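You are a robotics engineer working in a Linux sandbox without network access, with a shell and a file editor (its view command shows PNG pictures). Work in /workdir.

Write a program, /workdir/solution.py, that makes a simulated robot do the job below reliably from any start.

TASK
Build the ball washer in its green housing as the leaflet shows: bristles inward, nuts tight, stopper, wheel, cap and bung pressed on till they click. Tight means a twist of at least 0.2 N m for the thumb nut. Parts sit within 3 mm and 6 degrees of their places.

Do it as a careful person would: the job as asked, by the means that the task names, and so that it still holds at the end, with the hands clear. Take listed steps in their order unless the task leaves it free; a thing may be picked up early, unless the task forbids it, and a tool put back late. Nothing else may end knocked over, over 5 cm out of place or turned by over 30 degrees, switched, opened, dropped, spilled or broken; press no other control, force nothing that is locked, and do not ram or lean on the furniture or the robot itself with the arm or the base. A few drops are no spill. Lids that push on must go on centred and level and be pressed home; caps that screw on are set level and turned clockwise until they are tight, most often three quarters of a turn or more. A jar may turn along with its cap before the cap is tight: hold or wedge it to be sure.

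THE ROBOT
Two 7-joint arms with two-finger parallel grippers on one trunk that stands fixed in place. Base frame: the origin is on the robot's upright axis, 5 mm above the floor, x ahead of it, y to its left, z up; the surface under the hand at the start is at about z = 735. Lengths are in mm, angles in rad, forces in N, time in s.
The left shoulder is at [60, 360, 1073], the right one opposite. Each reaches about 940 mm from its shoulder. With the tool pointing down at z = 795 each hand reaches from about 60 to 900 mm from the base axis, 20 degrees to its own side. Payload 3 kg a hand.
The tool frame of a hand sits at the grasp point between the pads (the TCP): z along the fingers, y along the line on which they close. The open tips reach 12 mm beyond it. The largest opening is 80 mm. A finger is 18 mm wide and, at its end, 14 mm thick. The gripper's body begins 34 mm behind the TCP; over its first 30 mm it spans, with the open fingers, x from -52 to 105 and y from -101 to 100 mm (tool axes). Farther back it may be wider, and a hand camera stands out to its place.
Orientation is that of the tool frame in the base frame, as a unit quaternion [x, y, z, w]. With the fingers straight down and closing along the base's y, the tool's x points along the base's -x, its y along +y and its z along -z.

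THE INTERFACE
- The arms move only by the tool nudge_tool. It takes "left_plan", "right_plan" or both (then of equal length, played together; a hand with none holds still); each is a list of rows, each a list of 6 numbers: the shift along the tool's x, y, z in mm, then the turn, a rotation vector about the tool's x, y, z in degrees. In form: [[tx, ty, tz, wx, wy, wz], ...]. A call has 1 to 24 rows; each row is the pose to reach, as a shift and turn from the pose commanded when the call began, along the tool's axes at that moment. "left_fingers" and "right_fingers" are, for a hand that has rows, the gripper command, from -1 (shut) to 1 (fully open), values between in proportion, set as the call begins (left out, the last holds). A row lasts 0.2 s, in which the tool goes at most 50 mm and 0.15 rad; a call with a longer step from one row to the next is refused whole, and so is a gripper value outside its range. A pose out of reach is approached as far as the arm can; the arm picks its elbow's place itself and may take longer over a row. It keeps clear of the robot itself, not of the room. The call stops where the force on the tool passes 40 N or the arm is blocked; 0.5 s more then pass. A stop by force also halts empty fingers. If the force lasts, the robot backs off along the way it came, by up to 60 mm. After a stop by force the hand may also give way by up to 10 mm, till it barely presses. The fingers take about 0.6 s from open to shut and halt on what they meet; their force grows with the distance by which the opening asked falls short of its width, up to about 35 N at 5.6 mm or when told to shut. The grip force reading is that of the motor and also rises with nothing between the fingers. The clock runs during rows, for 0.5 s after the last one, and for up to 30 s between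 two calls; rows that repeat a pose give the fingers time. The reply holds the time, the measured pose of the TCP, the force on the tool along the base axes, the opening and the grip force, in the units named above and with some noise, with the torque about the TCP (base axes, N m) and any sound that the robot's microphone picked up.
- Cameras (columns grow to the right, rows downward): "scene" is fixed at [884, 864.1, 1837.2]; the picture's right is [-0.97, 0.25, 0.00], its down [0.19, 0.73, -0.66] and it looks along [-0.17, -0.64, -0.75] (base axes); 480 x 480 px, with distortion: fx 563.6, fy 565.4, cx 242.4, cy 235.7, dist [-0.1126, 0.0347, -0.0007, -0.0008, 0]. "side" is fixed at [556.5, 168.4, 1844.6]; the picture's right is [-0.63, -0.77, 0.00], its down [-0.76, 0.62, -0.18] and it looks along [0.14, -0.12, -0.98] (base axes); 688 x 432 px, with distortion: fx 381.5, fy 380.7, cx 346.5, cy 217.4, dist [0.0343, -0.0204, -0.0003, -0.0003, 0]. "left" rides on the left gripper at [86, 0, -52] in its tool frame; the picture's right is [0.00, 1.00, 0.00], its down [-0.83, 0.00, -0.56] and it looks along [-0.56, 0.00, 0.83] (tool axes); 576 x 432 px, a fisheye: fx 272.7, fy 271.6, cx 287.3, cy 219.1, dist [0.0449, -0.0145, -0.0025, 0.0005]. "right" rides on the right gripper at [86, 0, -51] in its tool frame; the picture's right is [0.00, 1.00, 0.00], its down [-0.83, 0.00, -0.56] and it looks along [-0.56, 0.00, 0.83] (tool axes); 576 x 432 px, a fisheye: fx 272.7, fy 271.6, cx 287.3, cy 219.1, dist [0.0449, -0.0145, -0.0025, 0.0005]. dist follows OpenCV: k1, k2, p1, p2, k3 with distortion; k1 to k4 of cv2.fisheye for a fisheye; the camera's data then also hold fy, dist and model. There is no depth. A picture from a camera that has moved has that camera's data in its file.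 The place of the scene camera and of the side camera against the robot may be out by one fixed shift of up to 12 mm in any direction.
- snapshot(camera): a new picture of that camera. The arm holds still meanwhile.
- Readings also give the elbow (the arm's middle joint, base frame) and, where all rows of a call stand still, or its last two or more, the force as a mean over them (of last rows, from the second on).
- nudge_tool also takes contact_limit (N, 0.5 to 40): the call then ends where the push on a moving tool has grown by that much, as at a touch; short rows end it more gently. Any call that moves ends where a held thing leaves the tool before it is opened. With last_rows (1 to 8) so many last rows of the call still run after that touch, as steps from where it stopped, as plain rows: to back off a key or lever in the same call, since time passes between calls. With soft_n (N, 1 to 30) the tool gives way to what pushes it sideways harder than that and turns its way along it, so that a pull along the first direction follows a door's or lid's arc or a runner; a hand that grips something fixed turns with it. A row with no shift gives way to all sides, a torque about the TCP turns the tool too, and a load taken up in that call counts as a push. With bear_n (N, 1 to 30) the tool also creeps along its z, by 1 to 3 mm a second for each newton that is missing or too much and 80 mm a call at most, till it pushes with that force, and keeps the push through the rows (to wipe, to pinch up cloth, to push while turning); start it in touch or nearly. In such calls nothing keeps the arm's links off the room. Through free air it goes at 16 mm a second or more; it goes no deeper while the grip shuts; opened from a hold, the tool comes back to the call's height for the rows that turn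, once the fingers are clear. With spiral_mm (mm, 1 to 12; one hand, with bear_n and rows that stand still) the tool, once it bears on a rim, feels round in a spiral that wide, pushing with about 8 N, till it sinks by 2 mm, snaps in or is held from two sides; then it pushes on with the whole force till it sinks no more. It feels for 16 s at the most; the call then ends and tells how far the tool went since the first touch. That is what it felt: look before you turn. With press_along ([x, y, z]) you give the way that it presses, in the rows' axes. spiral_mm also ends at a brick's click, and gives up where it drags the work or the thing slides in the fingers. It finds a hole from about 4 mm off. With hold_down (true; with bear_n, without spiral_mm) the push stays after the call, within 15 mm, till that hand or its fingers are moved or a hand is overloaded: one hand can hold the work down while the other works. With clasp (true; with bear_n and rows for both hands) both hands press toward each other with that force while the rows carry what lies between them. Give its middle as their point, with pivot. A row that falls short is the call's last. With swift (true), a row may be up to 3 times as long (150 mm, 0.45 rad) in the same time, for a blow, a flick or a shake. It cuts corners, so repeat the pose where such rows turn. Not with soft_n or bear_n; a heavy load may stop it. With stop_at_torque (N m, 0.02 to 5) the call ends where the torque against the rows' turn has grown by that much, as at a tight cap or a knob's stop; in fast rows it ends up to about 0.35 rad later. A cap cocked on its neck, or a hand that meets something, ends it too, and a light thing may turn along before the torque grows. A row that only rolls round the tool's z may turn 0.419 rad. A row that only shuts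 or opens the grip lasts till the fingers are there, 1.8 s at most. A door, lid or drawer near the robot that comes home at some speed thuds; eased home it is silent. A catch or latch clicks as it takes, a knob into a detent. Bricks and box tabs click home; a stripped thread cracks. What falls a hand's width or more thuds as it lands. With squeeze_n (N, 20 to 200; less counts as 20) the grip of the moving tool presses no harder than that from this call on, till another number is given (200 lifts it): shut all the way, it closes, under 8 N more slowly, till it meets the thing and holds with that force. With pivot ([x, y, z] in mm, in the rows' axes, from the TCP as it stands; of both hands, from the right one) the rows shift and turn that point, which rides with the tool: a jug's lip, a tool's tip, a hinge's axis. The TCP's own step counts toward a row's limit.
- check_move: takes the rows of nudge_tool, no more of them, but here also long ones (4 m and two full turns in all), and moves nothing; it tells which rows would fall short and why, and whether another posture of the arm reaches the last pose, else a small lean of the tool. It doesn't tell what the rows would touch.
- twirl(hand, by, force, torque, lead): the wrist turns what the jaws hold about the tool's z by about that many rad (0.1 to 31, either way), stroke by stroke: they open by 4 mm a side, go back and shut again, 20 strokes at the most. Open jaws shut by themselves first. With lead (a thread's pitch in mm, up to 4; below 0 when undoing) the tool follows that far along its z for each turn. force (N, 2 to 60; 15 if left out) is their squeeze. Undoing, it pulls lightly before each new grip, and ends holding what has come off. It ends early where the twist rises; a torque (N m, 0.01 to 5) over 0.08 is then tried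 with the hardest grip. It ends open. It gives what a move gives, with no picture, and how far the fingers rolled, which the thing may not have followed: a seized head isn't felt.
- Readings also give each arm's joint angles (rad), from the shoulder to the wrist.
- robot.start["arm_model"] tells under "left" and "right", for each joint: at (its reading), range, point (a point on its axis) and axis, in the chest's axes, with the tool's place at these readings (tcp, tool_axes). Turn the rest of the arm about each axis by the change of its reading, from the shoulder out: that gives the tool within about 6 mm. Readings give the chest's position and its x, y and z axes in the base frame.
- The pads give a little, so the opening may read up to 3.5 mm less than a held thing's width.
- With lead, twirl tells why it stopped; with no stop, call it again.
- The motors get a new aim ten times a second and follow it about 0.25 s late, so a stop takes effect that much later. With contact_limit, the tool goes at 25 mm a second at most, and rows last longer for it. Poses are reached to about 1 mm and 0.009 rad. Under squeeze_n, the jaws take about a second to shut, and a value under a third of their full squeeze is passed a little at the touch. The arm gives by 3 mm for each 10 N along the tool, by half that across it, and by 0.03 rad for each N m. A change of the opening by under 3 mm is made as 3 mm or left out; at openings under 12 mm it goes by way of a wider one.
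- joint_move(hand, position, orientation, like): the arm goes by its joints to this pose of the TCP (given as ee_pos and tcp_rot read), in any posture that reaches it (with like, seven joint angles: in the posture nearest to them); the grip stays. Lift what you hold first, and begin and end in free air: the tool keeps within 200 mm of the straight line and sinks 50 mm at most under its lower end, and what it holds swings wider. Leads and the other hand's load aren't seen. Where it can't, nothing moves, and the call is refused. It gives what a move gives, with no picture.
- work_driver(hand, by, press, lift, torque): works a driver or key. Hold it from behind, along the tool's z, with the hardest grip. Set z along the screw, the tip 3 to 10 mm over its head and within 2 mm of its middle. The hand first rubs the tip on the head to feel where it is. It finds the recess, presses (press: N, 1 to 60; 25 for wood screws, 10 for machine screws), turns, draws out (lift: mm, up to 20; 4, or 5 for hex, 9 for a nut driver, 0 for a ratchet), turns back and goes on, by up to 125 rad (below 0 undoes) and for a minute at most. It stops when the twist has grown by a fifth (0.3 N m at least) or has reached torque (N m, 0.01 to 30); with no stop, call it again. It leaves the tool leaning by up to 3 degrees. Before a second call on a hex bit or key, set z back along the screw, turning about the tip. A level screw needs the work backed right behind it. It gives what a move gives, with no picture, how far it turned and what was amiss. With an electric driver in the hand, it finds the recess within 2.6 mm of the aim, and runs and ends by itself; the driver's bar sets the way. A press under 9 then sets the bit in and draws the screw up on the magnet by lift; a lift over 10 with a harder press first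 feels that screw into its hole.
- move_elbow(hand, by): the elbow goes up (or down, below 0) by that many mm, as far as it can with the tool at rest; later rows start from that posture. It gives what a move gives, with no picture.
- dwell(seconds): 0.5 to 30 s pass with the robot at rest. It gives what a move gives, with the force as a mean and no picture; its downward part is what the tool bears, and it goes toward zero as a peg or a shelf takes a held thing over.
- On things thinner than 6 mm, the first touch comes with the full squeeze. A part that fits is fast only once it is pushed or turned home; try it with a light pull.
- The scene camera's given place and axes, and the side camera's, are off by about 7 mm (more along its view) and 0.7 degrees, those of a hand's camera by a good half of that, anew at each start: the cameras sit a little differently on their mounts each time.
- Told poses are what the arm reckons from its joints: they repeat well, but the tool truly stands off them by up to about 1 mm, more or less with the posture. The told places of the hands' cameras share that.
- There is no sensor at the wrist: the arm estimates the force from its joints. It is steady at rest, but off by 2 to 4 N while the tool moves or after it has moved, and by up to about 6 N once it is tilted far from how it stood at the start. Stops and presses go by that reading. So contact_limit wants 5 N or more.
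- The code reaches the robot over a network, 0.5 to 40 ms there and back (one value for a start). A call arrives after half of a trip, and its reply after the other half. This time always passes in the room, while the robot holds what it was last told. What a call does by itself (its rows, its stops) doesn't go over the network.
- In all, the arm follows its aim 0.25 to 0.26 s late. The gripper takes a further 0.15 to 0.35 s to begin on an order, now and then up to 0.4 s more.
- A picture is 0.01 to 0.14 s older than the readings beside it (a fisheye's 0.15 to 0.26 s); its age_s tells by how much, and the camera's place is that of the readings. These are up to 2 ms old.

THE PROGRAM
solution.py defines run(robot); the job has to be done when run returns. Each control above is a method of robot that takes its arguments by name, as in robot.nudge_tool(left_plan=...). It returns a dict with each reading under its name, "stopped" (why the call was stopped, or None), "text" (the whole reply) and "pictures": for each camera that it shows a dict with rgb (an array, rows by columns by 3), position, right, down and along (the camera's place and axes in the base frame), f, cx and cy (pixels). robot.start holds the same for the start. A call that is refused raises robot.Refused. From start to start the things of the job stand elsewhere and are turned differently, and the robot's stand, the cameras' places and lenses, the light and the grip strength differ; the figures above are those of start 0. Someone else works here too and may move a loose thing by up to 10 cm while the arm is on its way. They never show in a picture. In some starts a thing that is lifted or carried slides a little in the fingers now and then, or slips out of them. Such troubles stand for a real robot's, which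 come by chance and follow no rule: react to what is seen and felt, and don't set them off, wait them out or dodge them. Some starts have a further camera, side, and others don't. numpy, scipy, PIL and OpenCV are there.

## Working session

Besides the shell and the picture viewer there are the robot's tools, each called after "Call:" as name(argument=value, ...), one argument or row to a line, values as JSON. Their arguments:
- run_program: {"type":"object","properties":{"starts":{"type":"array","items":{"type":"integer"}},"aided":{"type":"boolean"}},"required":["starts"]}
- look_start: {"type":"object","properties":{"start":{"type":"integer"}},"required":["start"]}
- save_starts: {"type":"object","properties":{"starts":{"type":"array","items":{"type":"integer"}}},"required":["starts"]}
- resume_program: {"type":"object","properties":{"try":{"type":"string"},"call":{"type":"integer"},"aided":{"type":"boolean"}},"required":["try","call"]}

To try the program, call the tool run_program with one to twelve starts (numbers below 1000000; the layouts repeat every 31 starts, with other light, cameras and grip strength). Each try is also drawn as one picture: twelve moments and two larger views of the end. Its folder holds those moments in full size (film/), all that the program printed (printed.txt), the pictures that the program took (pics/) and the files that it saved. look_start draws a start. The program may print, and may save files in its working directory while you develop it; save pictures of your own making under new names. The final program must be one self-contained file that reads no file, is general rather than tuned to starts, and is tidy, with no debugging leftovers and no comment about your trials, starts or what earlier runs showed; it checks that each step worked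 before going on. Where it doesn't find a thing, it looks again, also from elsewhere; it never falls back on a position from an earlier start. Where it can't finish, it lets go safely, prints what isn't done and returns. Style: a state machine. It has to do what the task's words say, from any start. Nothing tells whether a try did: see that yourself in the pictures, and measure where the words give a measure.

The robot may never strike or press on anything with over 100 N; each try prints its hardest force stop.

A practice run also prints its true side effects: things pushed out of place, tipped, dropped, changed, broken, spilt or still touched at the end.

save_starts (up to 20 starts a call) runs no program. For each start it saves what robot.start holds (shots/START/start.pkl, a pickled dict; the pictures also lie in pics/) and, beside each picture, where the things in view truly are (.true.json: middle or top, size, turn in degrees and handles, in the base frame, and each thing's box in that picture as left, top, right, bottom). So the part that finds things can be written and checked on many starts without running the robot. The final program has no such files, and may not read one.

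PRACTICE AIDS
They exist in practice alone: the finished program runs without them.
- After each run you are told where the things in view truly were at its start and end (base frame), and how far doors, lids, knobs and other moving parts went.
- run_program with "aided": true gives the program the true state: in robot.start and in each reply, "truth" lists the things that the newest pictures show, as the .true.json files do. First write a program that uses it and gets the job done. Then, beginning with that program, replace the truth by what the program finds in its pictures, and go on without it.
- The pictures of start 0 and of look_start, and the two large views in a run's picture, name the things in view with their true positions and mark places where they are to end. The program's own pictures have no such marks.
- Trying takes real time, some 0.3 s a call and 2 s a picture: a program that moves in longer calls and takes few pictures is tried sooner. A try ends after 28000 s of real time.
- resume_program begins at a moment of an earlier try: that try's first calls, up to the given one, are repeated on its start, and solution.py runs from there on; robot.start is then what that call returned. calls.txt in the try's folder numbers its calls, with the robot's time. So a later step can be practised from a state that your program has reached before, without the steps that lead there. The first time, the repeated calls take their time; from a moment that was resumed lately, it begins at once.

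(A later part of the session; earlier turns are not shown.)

View /workdir/v/all_side.png

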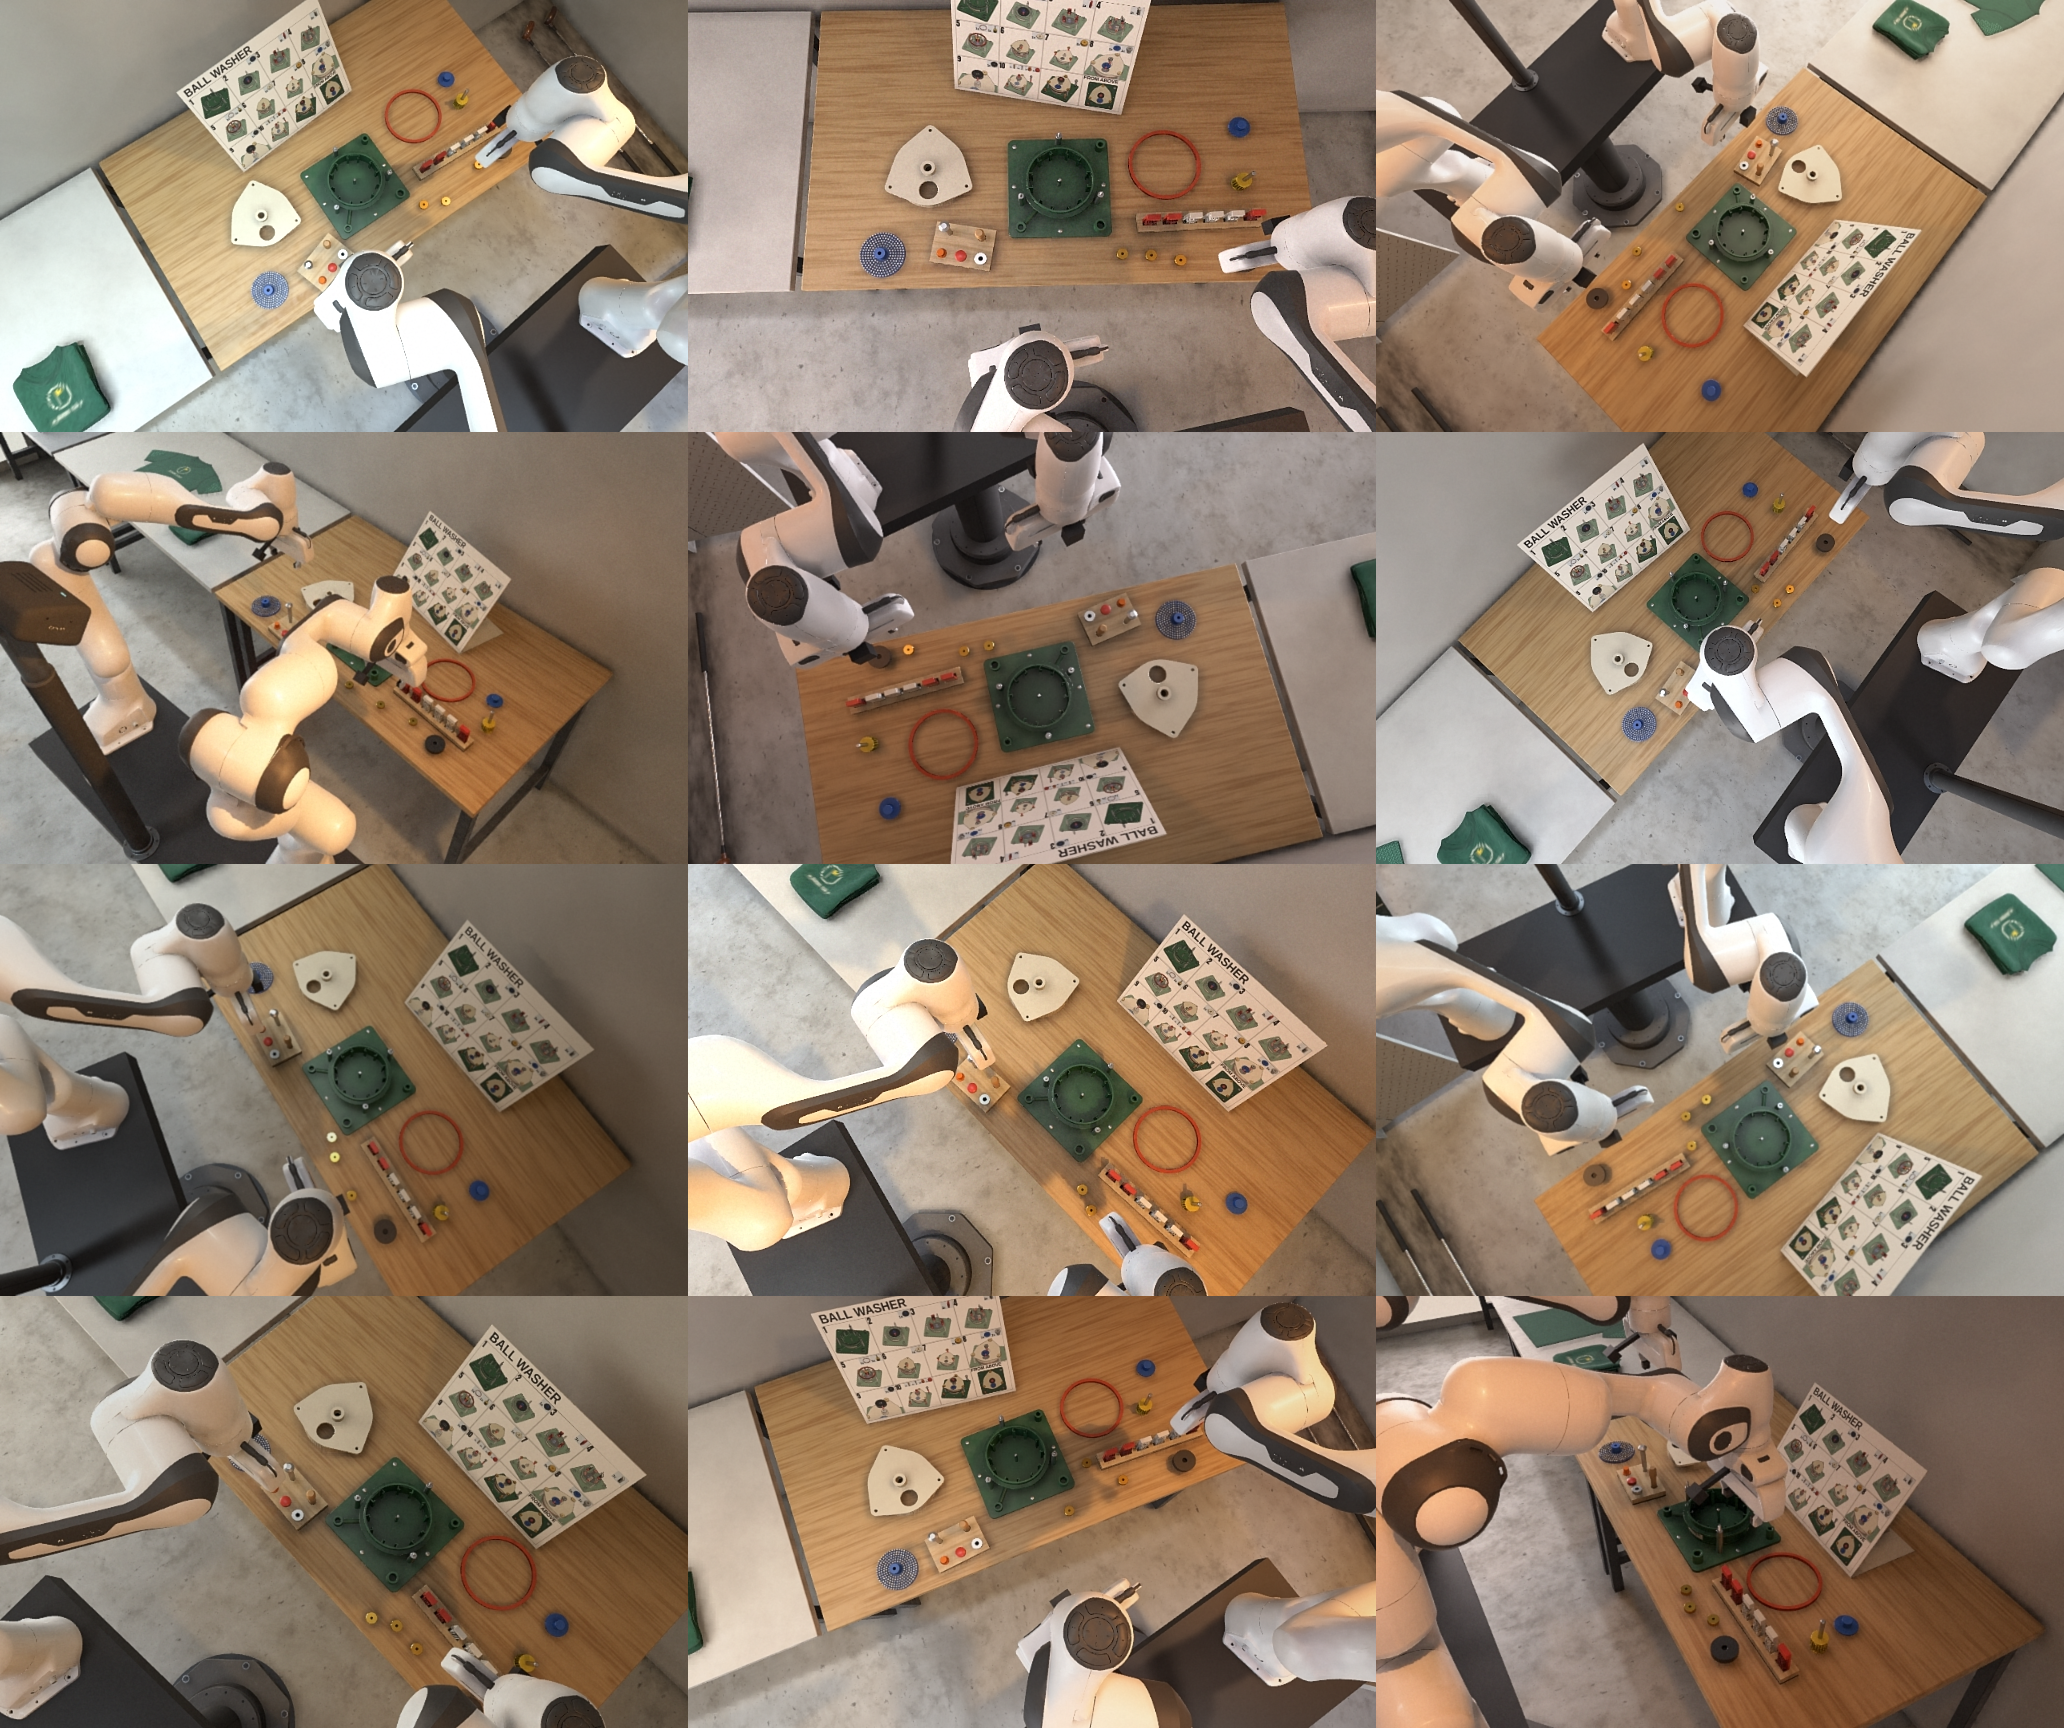

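View /workdir/v/all_scene.png

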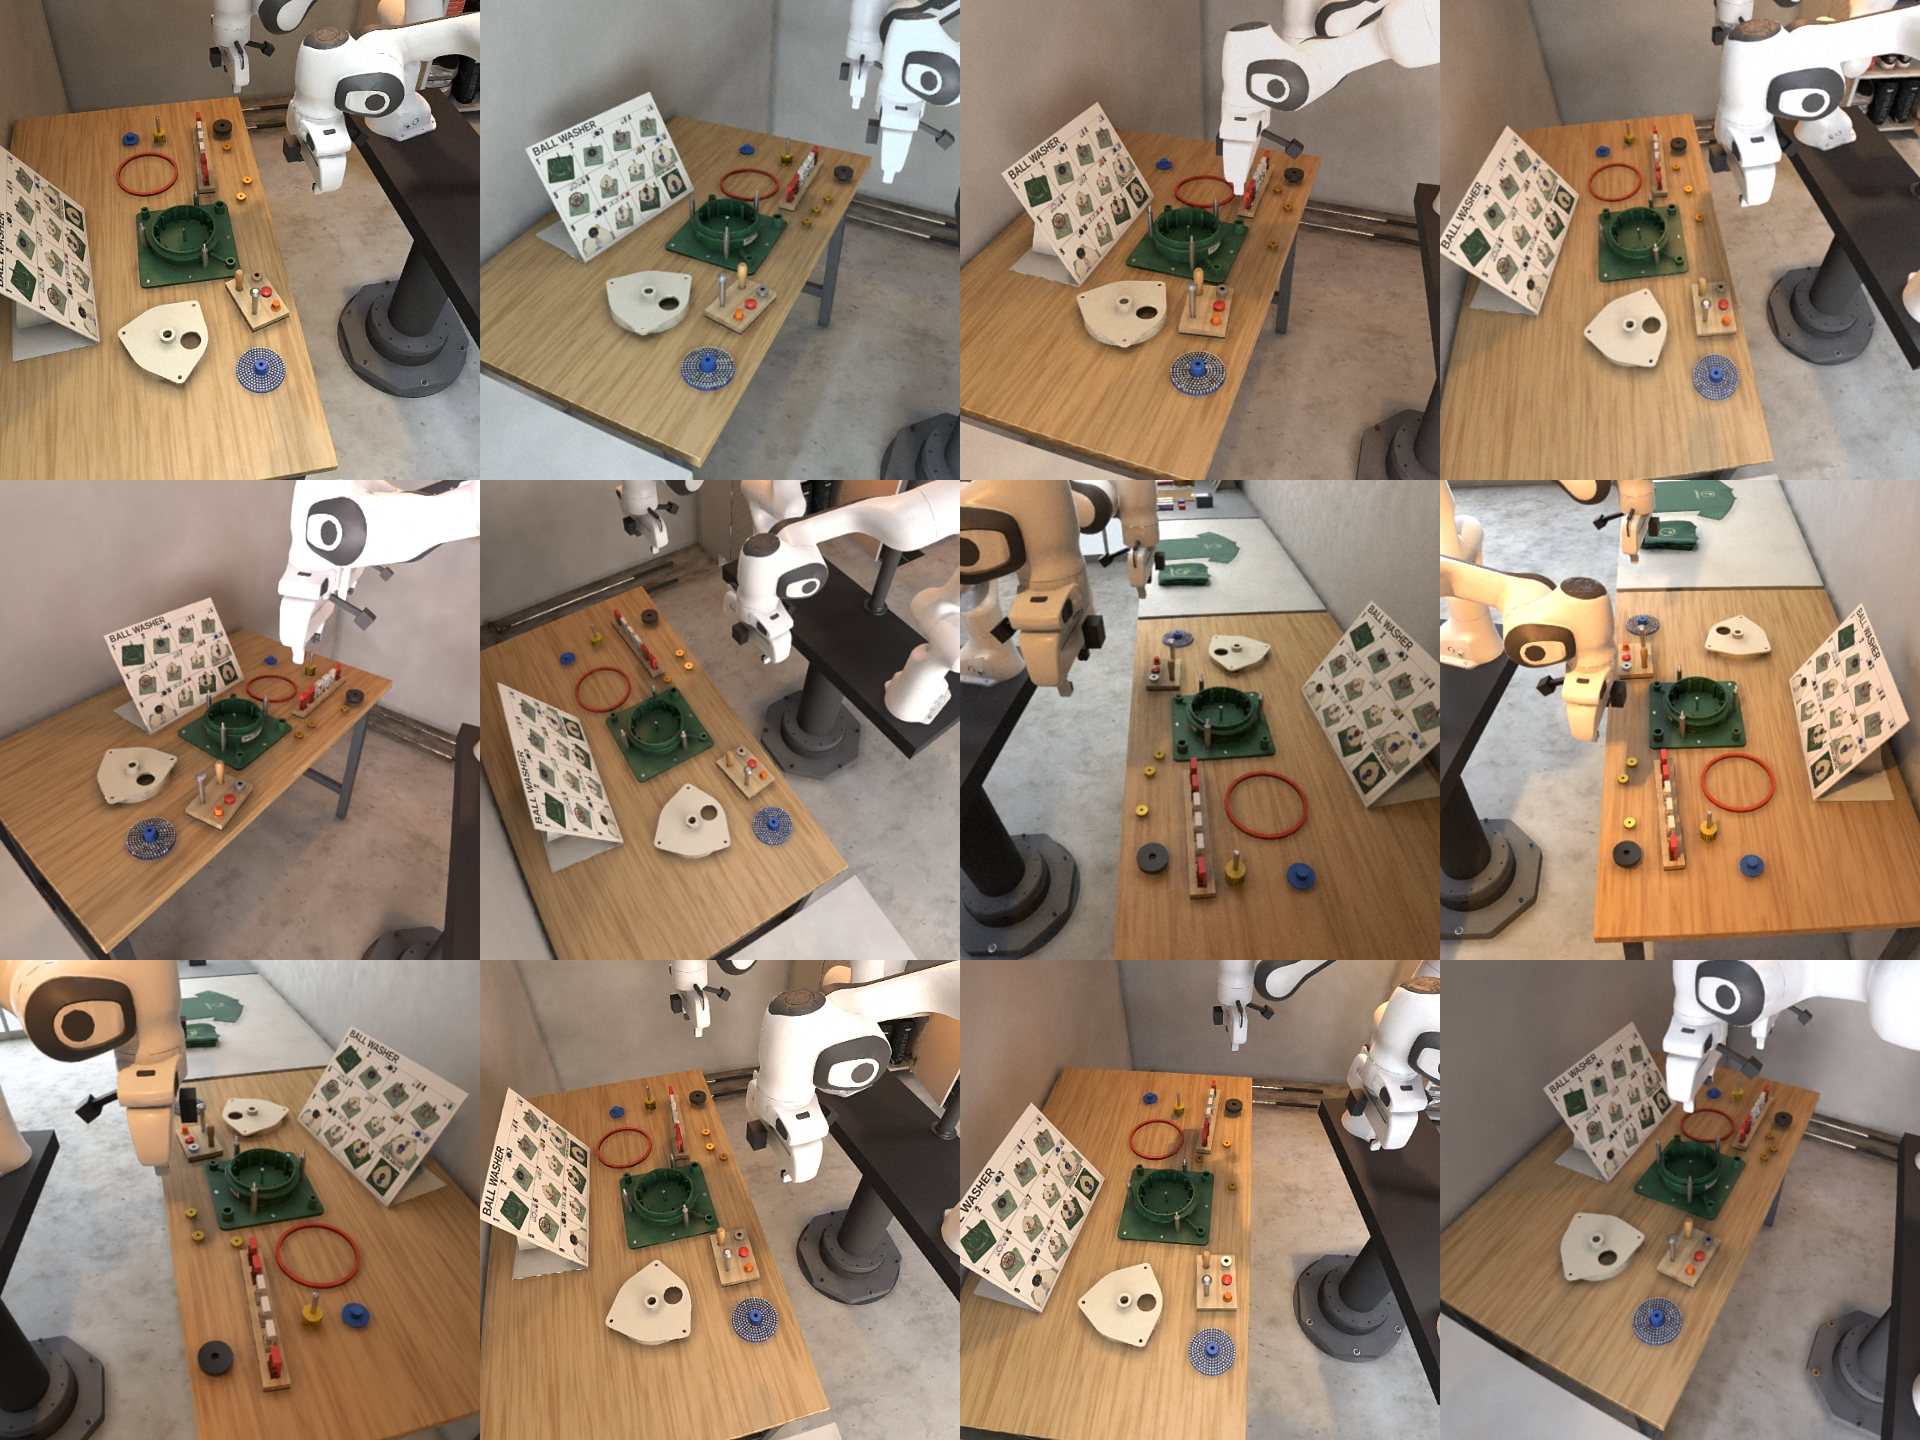

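Call:
save_starts(
  starts=[20,21,22,23,24,25,26,27,28,29,30,31,32,33,34,35,36,37,38,39],
)

```text
shots/20: start.pkl, pics/000_scene.true.json, pics/000_right.true.json, pics/000_left.true.json, pics/000_side.true.json
shots/21: start.pkl, pics/000_scene.true.json, pics/000_right.true.json, pics/000_left.true.json, pics/000_side.true.json
shots/22: start.pkl, pics/000_scene.true.json, pics/000_right.true.json, pics/000_left.true.json, pics/000_side.true.json
shots/23: start.pkl, pics/000_scene.true.json, pics/000_right.true.json, pics/000_left.true.json, pics/000_side.true.json
shots/24: start.pkl, pics/000_scene.true.json, pics/000_right.true.json, pics/000_left.true.json, pics/000_side.true.json
shots/25: start.pkl, pics/000_scene.true.json, pics/000_right.true.json, pics/000_left.true.json, pics/000_side.true.json
shots/26: start.pkl, pics/000_scene.true.json, pics/000_right.true.json, pics/000_left.true.json, pics/000_side.true.json
shots/27: start.pkl, pics/000_scene.true.json, pics/000_right.true.json, pics/000_left.true.json, pics/000_side.true.json
shots/28: start.pkl, pics/000_scene.true.json, pics/000_right.true.json, pics/000_left.true.json, pics/000_side.true.json
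shots/29: start.pkl, pics/000_scene.true.json, pics/000_right.true.json, pics/000_left.true.json, pics/000_side.true.json
shots/30: start.pkl, pics/000_scene.true.json, pics/000_right.true.json, pics/000_left.true.json, pics/000_side.true.json
shots/31: start.pkl, pics/000_scene.true.json, pics/000_right.true.json, pics/000_left.true.json, pics/000_side.true.json
shots/32: start.pkl, pics/000_scene.true.json, pics/000_right.true.json, pics/000_left.true.json, pics/000_side.true.json
shots/33: start.pkl, pics/000_scene.true.json, pics/000_right.true.json, pics/000_left.true.json, pics/000_side.true.json
shots/34: start.pkl, pics/000_scene.true.json, pics/000_right.true.json, pics/000_left.true.json, pics/000_side.true.json
shots/35: start.pkl, pics/000_scene.true.json, pics/000_right.true.json, pics/000_left.true.json, pics/000_side.true.json
shots/36: start.pkl, pics/000_scene.true.json, pics/000_right.true.json, pics/000_left.true.json, pics/000_side.true.json
shots/37: start.pkl, pics/000_scene.true.json, pics/000_right.true.json, pics/000_left.true.json, pics/000_side.true.json
shots/38: start.pkl, pics/000_scene.true.json, pics/000_right.true.json, pics/000_left.true.json, pics/000_side.true.json
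shots/39: start.pkl, pics/000_scene.true.json, pics/000_right.true.json, pics/000_left.true.json, pics/000_side.true.json
```

```bash
cd /workdir && python3 - <<'E'
import json,glob,pickle,numpy as np,collections
R=collections.defaultdict(list)
for s in range(40):
    seen=set()
    for f in sorted(glob.glob(f'shots/{s}/pics/*.true.json')):
        j=json.load(open(f))
        if set(j)-{'time_s','things'}: print(j.keys())
        for t in j['things']:
            t.pop('box',None)
            k=json.dumps(t)
            if k not in seen:
                seen.add(k)
                if set(t)-{'name','centre','size','yaw','tilt','foot_top_z'}: print(s,t)
                R[t['name']].append(t['centre']+[t['yaw']]+t['size']+t['foot_top_z'])
    d=pickle.load(open(f'shots/{s}/start.pkl','rb'))
    print(s,d['left_ee_pos'],d['left_tcp_rot'],d['right_ee_pos'],d['right_tcp_rot'],d['chest position'],'side' in d,[ (d[c]['f'],d[c]['model'],d[c]['rgb'].shape[:2]) for c in('left','right')])
for k,v in R.items():
    v=np.array(v);print(k,len(v),v.min(0),v.max(0))
E
```

```text
Traceback (most recent call last):
  File "<stdin>", line 16, in <module>
KeyError: 'left'
```

```bash
cd /workdir && python3 - <<'E'
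import json,glob,pickle,numpy as np,collections
R=collections.defaultdict(list)
for s in range(40):
    seen=set()
    for f in sorted(glob.glob(f'shots/{s}/pics/*.true.json')):
        j=json.load(open(f))
        if set(j)-{'time_s','things'}: print(j.keys())
        for t in j['things']:
            t.pop('box',None)
            k=json.dumps(t)
            if k not in seen:
                seen.add(k)
                if set(t)-{'name','centre','size','yaw','tilt','foot_top_z'}: print(s,t)
                R[t['name']].append(t['centre']+[t['yaw']]+t['size']+t['foot_top_z'])
    d=pickle.load(open(f'shots/{s}/start.pkl','rb'))
    p=d['pictures']
    print(s,d['left_ee_pos'],d['left_tcp_rot'],d['right_ee_pos'],d['right_tcp_rot'],d['chest position'],'side' in p,[ (p[c]['f'],p[c]['model'],p[c]['rgb'].shape[:2]) for c in('left',)])
for k,v in R.items():
    v=np.array(v);print(k,len(v),v.min(0),v.max(0))
E
```

```text
0 [541.9, 139.7, 1098.3] [0.0, 1.0, 0.0, 0.0] [574.9, -317.1, 1017.8] [0.0, 1.0, 0.0, -0.001] [0.0, -0.1, 1073.1] True [(272.7, 'fisheye', (432, 576))]
1 [407.3, 48.6, 1067.1] [0.001, 1.0, 0.0, 0.0] [494.5, -382.1, 1025.8] [0.0, 1.0, 0.0, 0.0] [0.0, -0.1, 1073.0] True [(272.7, 'fisheye', (432, 576))]
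2 [595.0, 137.7, 1043.8] [0.0, 1.0, 0.0, 0.0] [541.6, -344.6, 1037.1] [0.0, 1.0, 0.0, -0.001] [0.1, -0.0, 1073.0] True [(272.7, 'fisheye', (432, 576))]
3 [571.1, 180.9, 1121.8] [-0.001, 1.0, 0.0, -0.001] [428.3, -293.6, 1110.6] [0.0, 1.0, 0.0, 0.0] [0.2, 0.0, 1072.9] True [(272.7, 'fisheye', (432, 576))]
4 [539.2, 15.8, 1124.4] [0.0, 1.0, 0.0, 0.0] [558.2, -386.8, 1105.7] [0.0, 1.0, -0.001, 0.001] [-0.0, 0.1, 1073.2] True [(272.7, 'fisheye', (432, 576))]
5 [533.8, 148.0, 1118.0] [0.0, 1.0, 0.0, 0.0] [540.4, -337.9, 1118.0] [0.001, 1.0, 0.0, 0.0] [-0.0, 0.1, 1073.0] True [(272.7, 'fisheye', (432, 576))]
6 [543.3, 331.3, 1020.7] [0.0, 1.0, 0.0, 0.0] [515.8, -151.5, 1091.8] [0.0, 1.0, 0.0, 0.0] [0.0, 0.0, 1073.1] True [(272.7, 'fisheye', (432, 576))]
7 [557.5, 377.5, 1099.0] [0.0, 1.0, 0.0, 0.0] [587.1, -160.5, 1040.4] [0.0, 1.0, 0.0, 0.0] [0.1, -0.1, 1072.9] True [(272.7, 'fisheye', (432, 576))]
8 [541.9, 261.7, 1046.8] [-0.001, 1.0, 0.0, 0.0] [567.0, -109.3, 1073.5] [0.0, 1.0, 0.001, 0.0] [0.0, 0.1, 1073.2] True [(272.7, 'fisheye', (432, 576))]
9 [613.9, 202.2, 1113.3] [-0.001, 1.0, 0.001, 0.002] [585.6, -359.7, 1073.8] [0.0, 1.0, 0.0, 0.001] [-0.0, -0.1, 1072.9] True [(272.7, 'fisheye', (432, 576))]
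10 [334.8, 27.9, 1126.9] [0.0, 1.0, 0.0, 0.0] [516.8, -435.4, 1046.5] [0.0, 1.0, 0.0, -0.001] [-0.0, 0.1, 1072.9] True [(272.7, 'fisheye', (432, 576))]
11 [673.5, 126.0, 1136.4] [0.0, 1.0, 0.0, 0.0] [637.4, -287.4, 1069.6] [0.002, 1.0, 0.001, 0.001] [0.2, 0.1, 1073.0] True [(272.7, 'fisheye', (432, 576))]
12 [425.8, 565.6, 1119.9] [-0.001, 1.0, -0.001, -0.001] [444.7, -389.9, 1065.8] [-0.001, 1.0, 0.0, 0.001] [0.2, 0.1, 1073.3] True [(272.7, 'fisheye', (432, 576))]
13 [507.7, 148.9, 1120.5] [0.0, 1.0, 0.0, 0.0] [562.1, -379.9, 1090.7] [0.0, 1.0, 0.0, 0.0] [0.1, 0.1, 1073.0] True [(272.7, 'fisheye', (432, 576))]
14 [584.7, 132.8, 1031.8] [0.0, 1.0, 0.001, 0.0] [506.6, -429.3, 1111.9] [0.001, 1.0, 0.0, 0.0] [-0.1, -0.2, 1073.0] True [(272.7, 'fisheye', (432, 576))]
15 [532.7, 160.9, 1031.2] [0.001, 1.0, 0.001, 0.0] [463.8, -329.5, 1060.2] [0.0, 1.0, 0.0, 0.0] [0.1, 0.0, 1073.0] True [(272.7, 'fisheye', (432, 576))]
16 [640.8, 198.5, 1085.3] [0.0, 1.0, 0.0, 0.0] [558.5, -250.6, 1111.6] [0.0, 1.0, 0.0, 0.0] [-0.1, -0.2, 1073.1] True [(272.7, 'fisheye', (432, 576))]
17 [661.6, 213.3, 1088.9] [0.0, 1.0, 0.0, 0.0] [447.9, -263.7, 1079.9] [0.0, 1.0, 0.0, 0.0] [-0.1, -0.0, 1072.9] True [(272.7, 'fisheye', (432, 576))]
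18 [610.2, 328.2, 1046.7] [0.0, 1.0, 0.0, 0.0] [507.9, -177.4, 1040.0] [0.001, 1.0, 0.0, 0.0] [0.0, -0.1, 1072.9] True [(272.7, 'fisheye', (432, 576))]
19 [505.2, 330.3, 1105.0] [-0.001, 1.0, 0.0, 0.0] [557.7, -111.6, 1077.1] [0.0, 1.0, 0.0, 0.0] [-0.1, 0.2, 1073.1] True [(272.7, 'fisheye', (432, 576))]
20 [604.8, 275.3, 1064.1] [-0.001, 1.0, 0.0, 0.0] [504.7, -259.0, 1092.3] [0.0, 1.0, 0.0, 0.0] [0.1, -0.0, 1073.0] True [(272.7, 'fisheye', (432, 576))]
21 [635.8, 239.9, 1060.8] [0.0, 1.0, 0.0, -0.001] [523.6, -339.1, 1103.1] [0.0, 1.0, 0.0, 0.0] [0.2, -0.0, 1073.0] True [(272.7, 'fisheye', (432, 576))]
22 [564.6, 143.4, 1028.1] [-0.002, 1.0, 0.0, 0.0] [431.0, -310.7, 1060.2] [0.0, 1.0, 0.0, 0.001] [0.1, 0.0, 1073.0] True [(272.7, 'fisheye', (432, 576))]
23 [408.5, 42.3, 1075.0] [0.0, 1.0, 0.0, 0.0] [440.0, -356.8, 1044.6] [0.0, 1.0, 0.0, 0.0] [-0.1, -0.0, 1072.9] True [(272.7, 'fisheye', (432, 576))]
24 [645.8, 166.7, 1039.8] [-0.001, 1.0, 0.0, 0.0] [549.7, -276.2, 1075.5] [0.0, 1.0, 0.0, 0.0] [-0.0, -0.0, 1073.0] True [(272.7, 'fisheye', (432, 576))]
25 [601.4, 217.5, 1044.5] [-0.003, 1.0, -0.001, -0.002] [555.5, -240.1, 1129.5] [0.0, 1.0, 0.0, 0.0] [-0.0, 0.1, 1072.9] True [(272.7, 'fisheye', (432, 576))]
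26 [601.3, 164.6, 1064.8] [-0.001, 1.0, 0.0, 0.0] [405.9, -322.4, 1026.5] [0.0, 1.0, 0.0, 0.001] [-0.1, 0.1, 1072.8] True [(272.7, 'fisheye', (432, 576))]
27 [482.4, 51.8, 1021.8] [0.0, 1.0, 0.0, 0.0] [456.4, -350.2, 1052.1] [-0.003, 1.0, 0.001, -0.001] [0.2, 0.1, 1072.7] True [(272.7, 'fisheye', (432, 576))]
28 [568.1, 250.2, 1022.7] [-0.002, 1.0, -0.002, 0.0] [594.0, -280.5, 1033.4] [-0.001, 1.0, 0.0, 0.0] [-0.0, 0.1, 1073.1] True [(272.7, 'fisheye', (432, 576))]
29 [529.7, 211.4, 1110.6] [0.0, 1.0, 0.0, 0.0] [467.2, -231.8, 1096.9] [0.0, 1.0, 0.0, -0.001] [-0.1, -0.0, 1073.0] True [(272.7, 'fisheye', (432, 576))]
30 [638.1, 244.9, 1107.4] [-0.001, 1.0, 0.0, 0.0] [591.4, -285.1, 1062.0] [-0.003, 1.0, -0.001, -0.001] [-0.1, -0.1, 1073.1] True [(272.7, 'fisheye', (432, 576))]
31 [664.5, 161.2, 1120.4] [0.0, 1.0, 0.0, -0.001] [544.2, -388.5, 1033.8] [0.0, 1.0, 0.001, 0.001] [-0.1, -0.1, 1073.1] True [(272.7, 'fisheye', (432, 576))]
32 [406.1, 60.3, 1104.5] [0.0, 1.0, 0.0, 0.0] [435.2, -284.5, 1037.6] [0.0, 1.0, 0.0, 0.0] [-0.1, -0.1, 1073.1] True [(272.7, 'fisheye', (432, 576))]
33 [635.8, 160.4, 1061.2] [0.001, 1.0, 0.0, 0.0] [564.2, -255.8, 1071.1] [0.001, 1.0, 0.0, -0.001] [0.2, 0.1, 1073.0] True [(272.7, 'fisheye', (432, 576))]
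34 [588.1, 123.6, 1038.7] [-0.001, 1.0, 0.0, 0.0] [528.9, -242.6, 1015.9] [0.0, 1.0, 0.0, 0.0] [0.0, 0.1, 1073.0] True [(272.7, 'fisheye', (432, 576))]
35 [585.7, 20.3, 1076.1] [0.0, 1.0, 0.0, 0.0] [510.2, -392.8, 1050.4] [0.0, 1.0, 0.0, 0.001] [-0.1, -0.0, 1072.8] True [(272.7, 'fisheye', (432, 576))]
36 [586.5, 193.5, 1097.9] [0.001, 1.0, 0.0, -0.001] [543.3, -217.3, 1053.2] [0.0, 1.0, 0.001, 0.002] [-0.0, -0.1, 1073.1] True [(272.7, 'fisheye', (432, 576))]
37 [567.3, 374.3, 1069.1] [0.0, 1.0, 0.0, 0.0] [624.1, -177.4, 1060.6] [0.0, 1.0, 0.0, 0.0] [-0.1, -0.2, 1073.0] True [(272.7, 'fisheye', (432, 576))]
38 [450.2, 298.2, 1036.9] [-0.001, 1.0, 0.0, 0.001] [561.2, -118.8, 1027.4] [0.0, 1.0, 0.0, 0.0] [-0.0, -0.1, 1073.1] True [(272.7, 'fisheye', (432, 576))]
39 [539.0, 315.3, 1111.5] [0.001, 1.0, 0.0, 0.0] [613.9, -124.1, 1093.8] [0.0, 1.0, 0.0, 0.0] [-0.1, 0.0, 1072.9] True [(272.7, 'fisheye', (432, 576))]
floor brush 40 [ 522.  268.  744. -113.  106.  106.   28.  730.  758.] [763. 573. 764. -65. 106. 106.  28. 750. 778.]
stiff brush 120 [ 543. -556.  767. -108.   30.   14.   64.  735.  799.] [742. -27. 787. -76.  30.  14.  64. 755. 819.]
soft brush 120 [ 555. -510.  767. -108.   30.   14.   64.  735.  799.] [ 730. -120.  787.  -76.   30.   14.   64.  755.  819.]
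rotor brush 40 [ 626. -579.  774. -120.   36.   36.   88.  730.  818.] [ 811. -193.  794.  -61.   36.   36.   88.  750.  838.]
seal ring 40 [ 741. -416.  735. -116.  174.  174.    9.  730.  739.] [880. -35. 754. -67. 174. 174.   9. 750. 759.]
washer cover 40 [ 765.  130.  752. -123.  205.  199.   43.  730.  773.] [933. 496. 771. -64. 205. 199.  43. 750. 793.]
bearing bush 40 [ 523.   65.  749. -115.   28.   28.   28.  735.  763.] [695. 315. 769. -72.  28.  28.  28. 755. 783.]
towel post 40 [ 552.  143.  785. -115.   24.   24.  100.  735.  835.] [759. 407. 805. -72.  24.  24. 100. 755. 855.]
groove brush 40 [ 570.   68.  774. -115.   21.   21.   78.  735.  813.] [745. 335. 794. -72.  21.  21.  78. 755. 833.]
thumb nut 120 [ 503. -419.  737. -135.   26.   26.   14.  730.  744.] [674.  88. 757. -50.  26.  26.  14. 750. 764.]
```

```bash
cd /workdir && cat > dev/geo.py <<'E'
import numpy as np, cv2, json
from PIL import Image
class Cam:
    def __init__(s,d):
        s.p=np.array(d['position'],float)
        R=np.array([d['right'],d['down'],d['along']],float)
        u,_,vt=np.linalg.svd(R); s.R=u@vt
        s.f=np.array([d['f'],d.get('fy',d['f'])]); s.c=np.array([d['cx'],d['cy']])
        s.dist=np.array(d.get('dist',[0]*5),float); s.fish=d.get('model')=='fisheye'
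        s.rgb=d.get('rgb')
    def proj(s,P):
        q=(np.asarray(P,float)-s.p)@s.R.T
        if s.fish:
            r=np.hypot(q[...,0],q[...,1])+1e-12; t=np.arctan2(r,q[...,2]); k=s.dist; t2=t*t
            td=t*(1+t2*(k[0]+t2*(k[1]+t2*(k[2]+t2*k[3]))))
            return q[...,:2]*(td/r)[...,None]*s.f+s.c
        x=q[...,0]/q[...,2];y=q[...,1]/q[...,2];r2=x*x+y*y;k=s.dist
        g=1+r2*(k[0]+r2*(k[1]+r2*k[4]))
        return np.stack([x*g+2*k[2]*x*y+k[3]*(r2+2*x*x),y*g+k[2]*(r2+2*y*y)+2*k[3]*x*y],-1)*s.f+s.c
    def ray(s,uv):
        uv=np.asarray(uv,float)
        m=(uv-s.c)/s.f
        if s.fish:
            td=np.linalg.norm(m,axis=-1)+1e-12;t=td.copy();k=s.dist
            for _ in range(12):
                t2=t*t
                t=t-(t*(1+t2*(k[0]+t2*(k[1]+t2*(k[2]+t2*k[3]))))-td)/(1+t2*(3*k[0]+t2*(5*k[1]+t2*(7*k[2]+9*t2*k[3]))))
            d=np.concatenate([m*(np.sin(t)/td)[...,None],np.cos(t)[...,None]],-1)
        else:
            K=np.array([[s.f[0],0,s.c[0]],[0,s.f[1],s.c[1]],[0,0,1]])
            n=cv2.undistortPoints(uv.reshape(-1,1,2),K,s.dist).reshape(uv.shape)
            d=np.concatenate([n,np.ones(n.shape[:-1]+(1,))],-1); d/=np.linalg.norm(d,axis=-1,keepdims=True)
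        return d@s.R
    def onz(s,uv,z):
        d=s.ray(uv); return s.p+d*((z-s.p[2])/d[...,2])[...,None]
def load(png):
    d=json.load(open(png[:-4]+'.json')); d['rgb']=np.array(Image.open(png).convert('RGB')); return Cam(d)
def tri(obs):
    A=np.zeros((3,3));b=np.zeros(3)
    for c,uv in obs:
        d=c.ray(np.array([uv]))[0];M=np.eye(3)-np.outer(d,d);A+=M;b+=M@c.p
    P=np.linalg.solve(A,b)
    return P,[np.round(c.proj(P)-uv,1) for c,uv in obs]
def plane_view(c,o,ex,ey,w,h,scale,interp=cv2.INTER_CUBIC):
    u,v=np.meshgrid(np.arange(w),np.arange(h))
    P=np.asarray(o,float)+((u-w/2)/scale)[...,None]*np.asarray(ex,float)+((v-h/2)/scale)[...,None]*np.asarray(ey,float)
    m=c.proj(P).astype(np.float32)
    return cv2.remap(c.rgb,m[...,0],m[...,1],interp)
E
cd dev && python3 - <<'E'
from geo import *
C={k:load(f'../shots/0/pics/000_{k}.png') for k in('side','scene','left','right')}
print(tri([(C['side'],(240,172)),(C['scene'],(100,344)),(C['left'],(306,311))]))
print(tri([(C['side'],(352,83)),(C['scene'],(85,207)),(C['right'],(329,332))]))
print(tri([(C['side'],(354,179)),(C['scene'],(184,231))]))
C={k:load(f'../shots/2/pics/000_{k}.png') for k in('side','scene','left','right')}
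print(tri([(C['side'],(1838-1376,221)),(C['scene'],(1080-960,290))]))
print(tri([(C['side'],(1744-1376,325)),(C['scene'],(1153-960,200))]))
print(tri([(C['side'],(1921-1376,230)),(C['scene'],(1001-960,168))]))
print(tri([(C['side'],(1798-1376,377)),(C['scene'],(1098-960,102))]))
E
```

```text
(array([1021.83749487,  186.6571065 ,  746.42896147]), [array([ 3.1, -2.2]), array([4.3, 6.1]), array([-0.4,  4.5])])
(array([1022.1385401 , -236.8372277 ,  756.49217716]), [array([0.5, 2.3]), array([3.1, 4.9]), array([-5.4,  8.1])])
(array([783.50549069, -41.11905177, 820.86214156]), [array([-0.9, -3.4]), array([3.9, 1.2])])
(array([958.10956023, 186.36925078, 736.43693551]), [array([-3.5, -0.7]), array([-4.6, -0.5])])
(array([ 905.23105712, -233.59382104,  736.17123276]), [array([-0.9, -0.3]), array([-1., -0.])])
(array([1102.40157761,  162.03619433, 1020.16469936]), [array([-0.4, -0. ]), array([-0.4, -0.1])])
(array([1048.86157138, -260.53044591, 1007.01737896]), [array([1.7, 0.6]), array([1.3, 0.2])])
```

```bash
cd /workdir && cat > dev/base0.py <<'E'
import numpy as np, cv2, time, pickle
from scipy.spatial.transform import Rotation as Rot
DOWN=np.array([[-1.,0,0],[0,1,0],[0,0,-1]])
def Rz(d): return Rot.from_euler('z',d,degrees=True).as_matrix()
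def Ry(d): return Rot.from_euler('y',d,degrees=True).as_matrix()
def ori(yaw=0,tilt=0): return Rz(yaw)@Ry(-tilt)@DOWN
class Bot:
    def __init__(s,robot): s.r=robot; s.last=robot.start
    def pose(s,h): return np.array(s.last[h+'_ee_pos'],float),Rot.from_quat(s.last[h+'_tcp_rot']).as_matrix()
    def move(s,h,p,R=None,step=40,astep=0.13,fingers=None,hold=0,**kw):
        while True:
            p0,R0=s.pose(h)
            if R is None: R=R0
            t=R0.T@(np.asarray(p,float)-p0); w=Rot.from_matrix(R0.T@R).as_rotvec()
            n=int(max(1,np.ceil(np.linalg.norm(t)/step),np.ceil(np.linalg.norm(w)/astep)))
            rows=[[*map(float,t*k/n),*map(float,np.degrees(w)*k/n)] for k in range(1,min(n,24)+1)]
            rows+= [rows[-1]]*min(hold,24-len(rows))
            a={h+'_plan':rows}
            if fingers is not None: a[h+'_fingers']=fingers/40-1
            s.last=s.r.nudge_tool(**a,**kw)
            if s.last['stopped']: print('STOP',s.last['stopped'])
            if n<=24 or s.last['stopped']: return s.last
    def look(s,h,target,dist,yaw=0,tilt=0):
        R=ori(yaw,tilt); al=R@np.array([-0.56,0,0.83]); al/=np.linalg.norm(al)
        cam=np.asarray(target,float)-al*dist
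        p=cam-R@np.array([86,0,-52.])
        s.move(h,p,R)
        print(h,'at',p.round(),s.last[h+'_ee_pos'],list(s.last['pictures']))
        return s.r.snapshot(camera=h)
E
cat dev/base0.py > solution.py; cat >> solution.py <<'E'
def run(robot):
    b=Bot(robot)
    print([x for x in dir(robot) if not x.startswith('_')])
    t0=time.time()
    r=b.move('left',[500,400,1100]); print(r['text'],r.keys(),time.time()-t0)
    BL=np.array([958,186,750.]);BR=np.array([905,-234,750.]);TL=np.array([1102,162,1020.])
    for v,tilt,d in((0.74,25,150),(0.46,22,150),(0.17,0,160)):
        us=(0.875,0.625,0.375,0.125)
        for u in (us if tilt!=22 else us[::-1]):
            r=b.look('right',BL+u*(BR-BL)+v*(TL-BL),d,-7,tilt)
    print(r['text'],r.keys(),time.time()-t0)
    print(r.get('truth'))
    b.move('right',[750,0,1000],ori())
    b.look('right',[730,0,770],260,0,-34)
    b.look('right',[730,0,770],200,0,-34)
    b.look('right',[730,0,770],220,0,0)
E
```

```text
(no output)
```

Call:
run_program(
  starts=[2],
  aided=true,
)

```text
start 2: the program ran to its end; ended at 20 s after 32 calls; force stops 0; side effects: none; picture: runs/003_start2/film.png
truly, at the start (base frame, mm): floor brush middle [629.0, 386.0, 764.0], turned -102.0 degrees; stiff brush middle [633.0, -200.0, 787.0], turned -94.0 degrees; soft brush middle [626.0, -294.0, 787.0], turned -94.0 degrees; stiff brush middle [629.0, -247.0, 787.0], turned -94.0 degrees; soft brush middle [623.0, -341.0, 787.0], turned -94.0 degrees; stiff brush middle [616.0, -435.0, 787.0], turned -94.0 degrees; soft brush middle [619.0, -388.0, 787.0], turned -94.0 degrees; rotor brush middle [730.0, -435.0, 794.0], turned -97.0 degrees; seal ring middle [769.0, -281.0, 754.0], turned -95.0 degrees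; washer cover middle [828.0, 263.0, 771.0], turned -96.0 degrees; bearing bush middle [628.0, 168.0, 769.0], turned -86.0 degrees; towel post middle [672.0, 254.0, 805.0], turned -86.0 degrees; groove brush middle [677.0, 179.0, 794.0], turned -86.0 degrees; thumb nut middle [545.0, -52.0, 757.0], turned -105.0 degrees; thumb nut middle [528.0, -235.0, 757.0], turned -79.0 degrees; thumb nut middle [567.0, -326.0, 757.0], turned -86.0 degrees
truly, at the end (base frame, mm): floor brush middle [629.0, 386.0, 764.0], turned -102.0 degrees; stiff brush middle [633.0, -200.0, 787.0], turned -94.0 degrees; soft brush middle [626.0, -294.0, 787.0], turned -94.0 degrees; stiff brush middle [629.0, -247.0, 787.0], turned -94.0 degrees; soft brush middle [623.0, -341.0, 787.0], turned -94.0 degrees; stiff brush middle [616.0, -435.0, 787.0], turned -94.0 degrees; soft brush middle [619.0, -388.0, 787.0], turned -94.0 degrees; rotor brush middle [730.0, -435.0, 794.0], turned -97.0 degrees; seal ring middle [769.0, -281.0, 754.0], turned -95.0 degrees; washer cover middle [828.0, 263.0, 771.0], turned -96.0 degrees; bearing bush middle [628.0, 168.0, 769.0], turned -86.0 degrees; towel post middle [672.0, 254.0, 805.0], turned -86.0 degrees; groove brush middle [677.0, 179.0, 794.0], turned -86.0 degrees; thumb nut middle [545.0, -52.0, 757.0], turned -105.0 degrees; thumb nut middle [528.0, -235.0, 757.0], turned -79.0 degrees; thumb nut middle [567.0, -326.0, 757.0], turned -86.0 degrees
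taken dict_keys(['stopped', 'text', 'taken', 'truth', 'pictures']) 13.53321647644043
[{'name': 'floor brush', 'centre': [629.0, 386.0, 764.0], 'size': [106.0, 106.0, 28.0], 'yaw': -102.0, 'tilt': 0, 'foot_top_z': [750.0, 778.0]}, {'name': 'stiff brush', 'centre': [633.0, -200.0, 787.0], 'size': [30.0, 14.0, 64.0], 'yaw': -94.0, 'tilt': 0, 'foot_top_z': [755.0, 819.0]}, {'name': 'soft brush', 'centre': [626.0, -294.0, 787.0], 'size': [30.0, 14.0, 64.0], 'yaw': -94.0, 'tilt': 0, 'foot_top_z': [755.0, 819.0]}, {'name': 'stiff brush', 'centre': [629.0, -247.0, 787.0], 'size': [30.0, 14.0, 64.0], 'yaw': -94.0, 'tilt': 0, 'foot_top_z': [755.0, 819.0]}, {'name': 'soft brush', 'centre': [623.0, -341.0, 787.0], 'size': [30.0, 14.0, 64.0], 'yaw': -94.0, 'tilt': 0, 'foot_top_z': [755.0, 819.0]}, {'name': 'stiff brush', 'centre': [616.0, -435.0, 787.0], 'size': [30.0, 14.0, 64.0], 'yaw': -94.0, 'tilt': 0, 'foot_top_z': [755.0, 819.0]}, {'name': 'soft brush', 'centre': [619.0, -388.0, 787.0], 'size': [30.0, 14.0, 64.0], 'yaw': -94.0, 'tilt': 0, 'foot_top_z': [755.0, 819.0]}, {'name': 'rotor brush', 'centre': [730.0, -435.0, 794.0], 'size': [36.0, 36.0, 88.0], 'yaw': -97.0, 'tilt': 0, 'foot_top_z': [750.0, 838.0]}, {'name': 'seal ring', 'centre': [769.0, -281.0, 754.0], 'size': [174.0, 174.0, 9.0], 'yaw': -95.0, 'tilt': 0, 'foot_top_z': [750.0, 759.0]}, {'name': 'washer cover', 'centre': [828.0, 263.0, 771.0], 'size': [205.0, 199.0, 43.0], 'yaw': -96.0, 'tilt': 0, 'foot_top_z': [750.0, 793.0]}, {'name': 'bearing bush', 'centre': [628.0, 168.0, 769.0], 'size': [28.0, 28.0, 28.0], 'yaw': -86.0, 'tilt': 0, 'foot_top_z': [755.0, 783.0]}, {'name': 'towel post', 'centre': [672.0, 254.0, 805.0], 'size': [24.0, 24.0, 100.0], 'yaw': -86.0, 'tilt': 0, 'foot_top_z': [755.0, 855.0]}, {'name': 'groove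 brush', 'centre': [677.0, 179.0, 794.0], 'size': [21.0, 21.0, 78.0], 'yaw': -86.0, 'tilt': 0, 'foot_top_z': [755.0, 833.0]}, {'name': 'thumb nut', 'centre': [545.0, -52.0, 757.0], 'size': [26.0, 26.0, 14.0], 'yaw': -105.0, 'tilt': 0, 'foot_top_z': [750.0, 764.0]}, {'name': 'thumb nut', 'centre': [528.0, -235.0, 757.0], 'size': [26.0, 26.0, 14.0], 'yaw': -79.0, 'tilt': 0, 'foot_top_z': [750.0, 764.0]}, {'name': 'thumb nut', 'centre': [567.0, -326.0, 757.0], 'size': [26.0, 26.0, 14.0], 'yaw': -86.0, 'tilt': 0, 'foot_top_z': [750.0, 764.0]}]
right at [772.   0. 939.] [751.8, -0.6, 991.6] []
right at [772.   0. 879.] [751.3, -1.6, 990.4] []
right at [693.   0. 900.] [692.5, 0.2, 900.1] []
```

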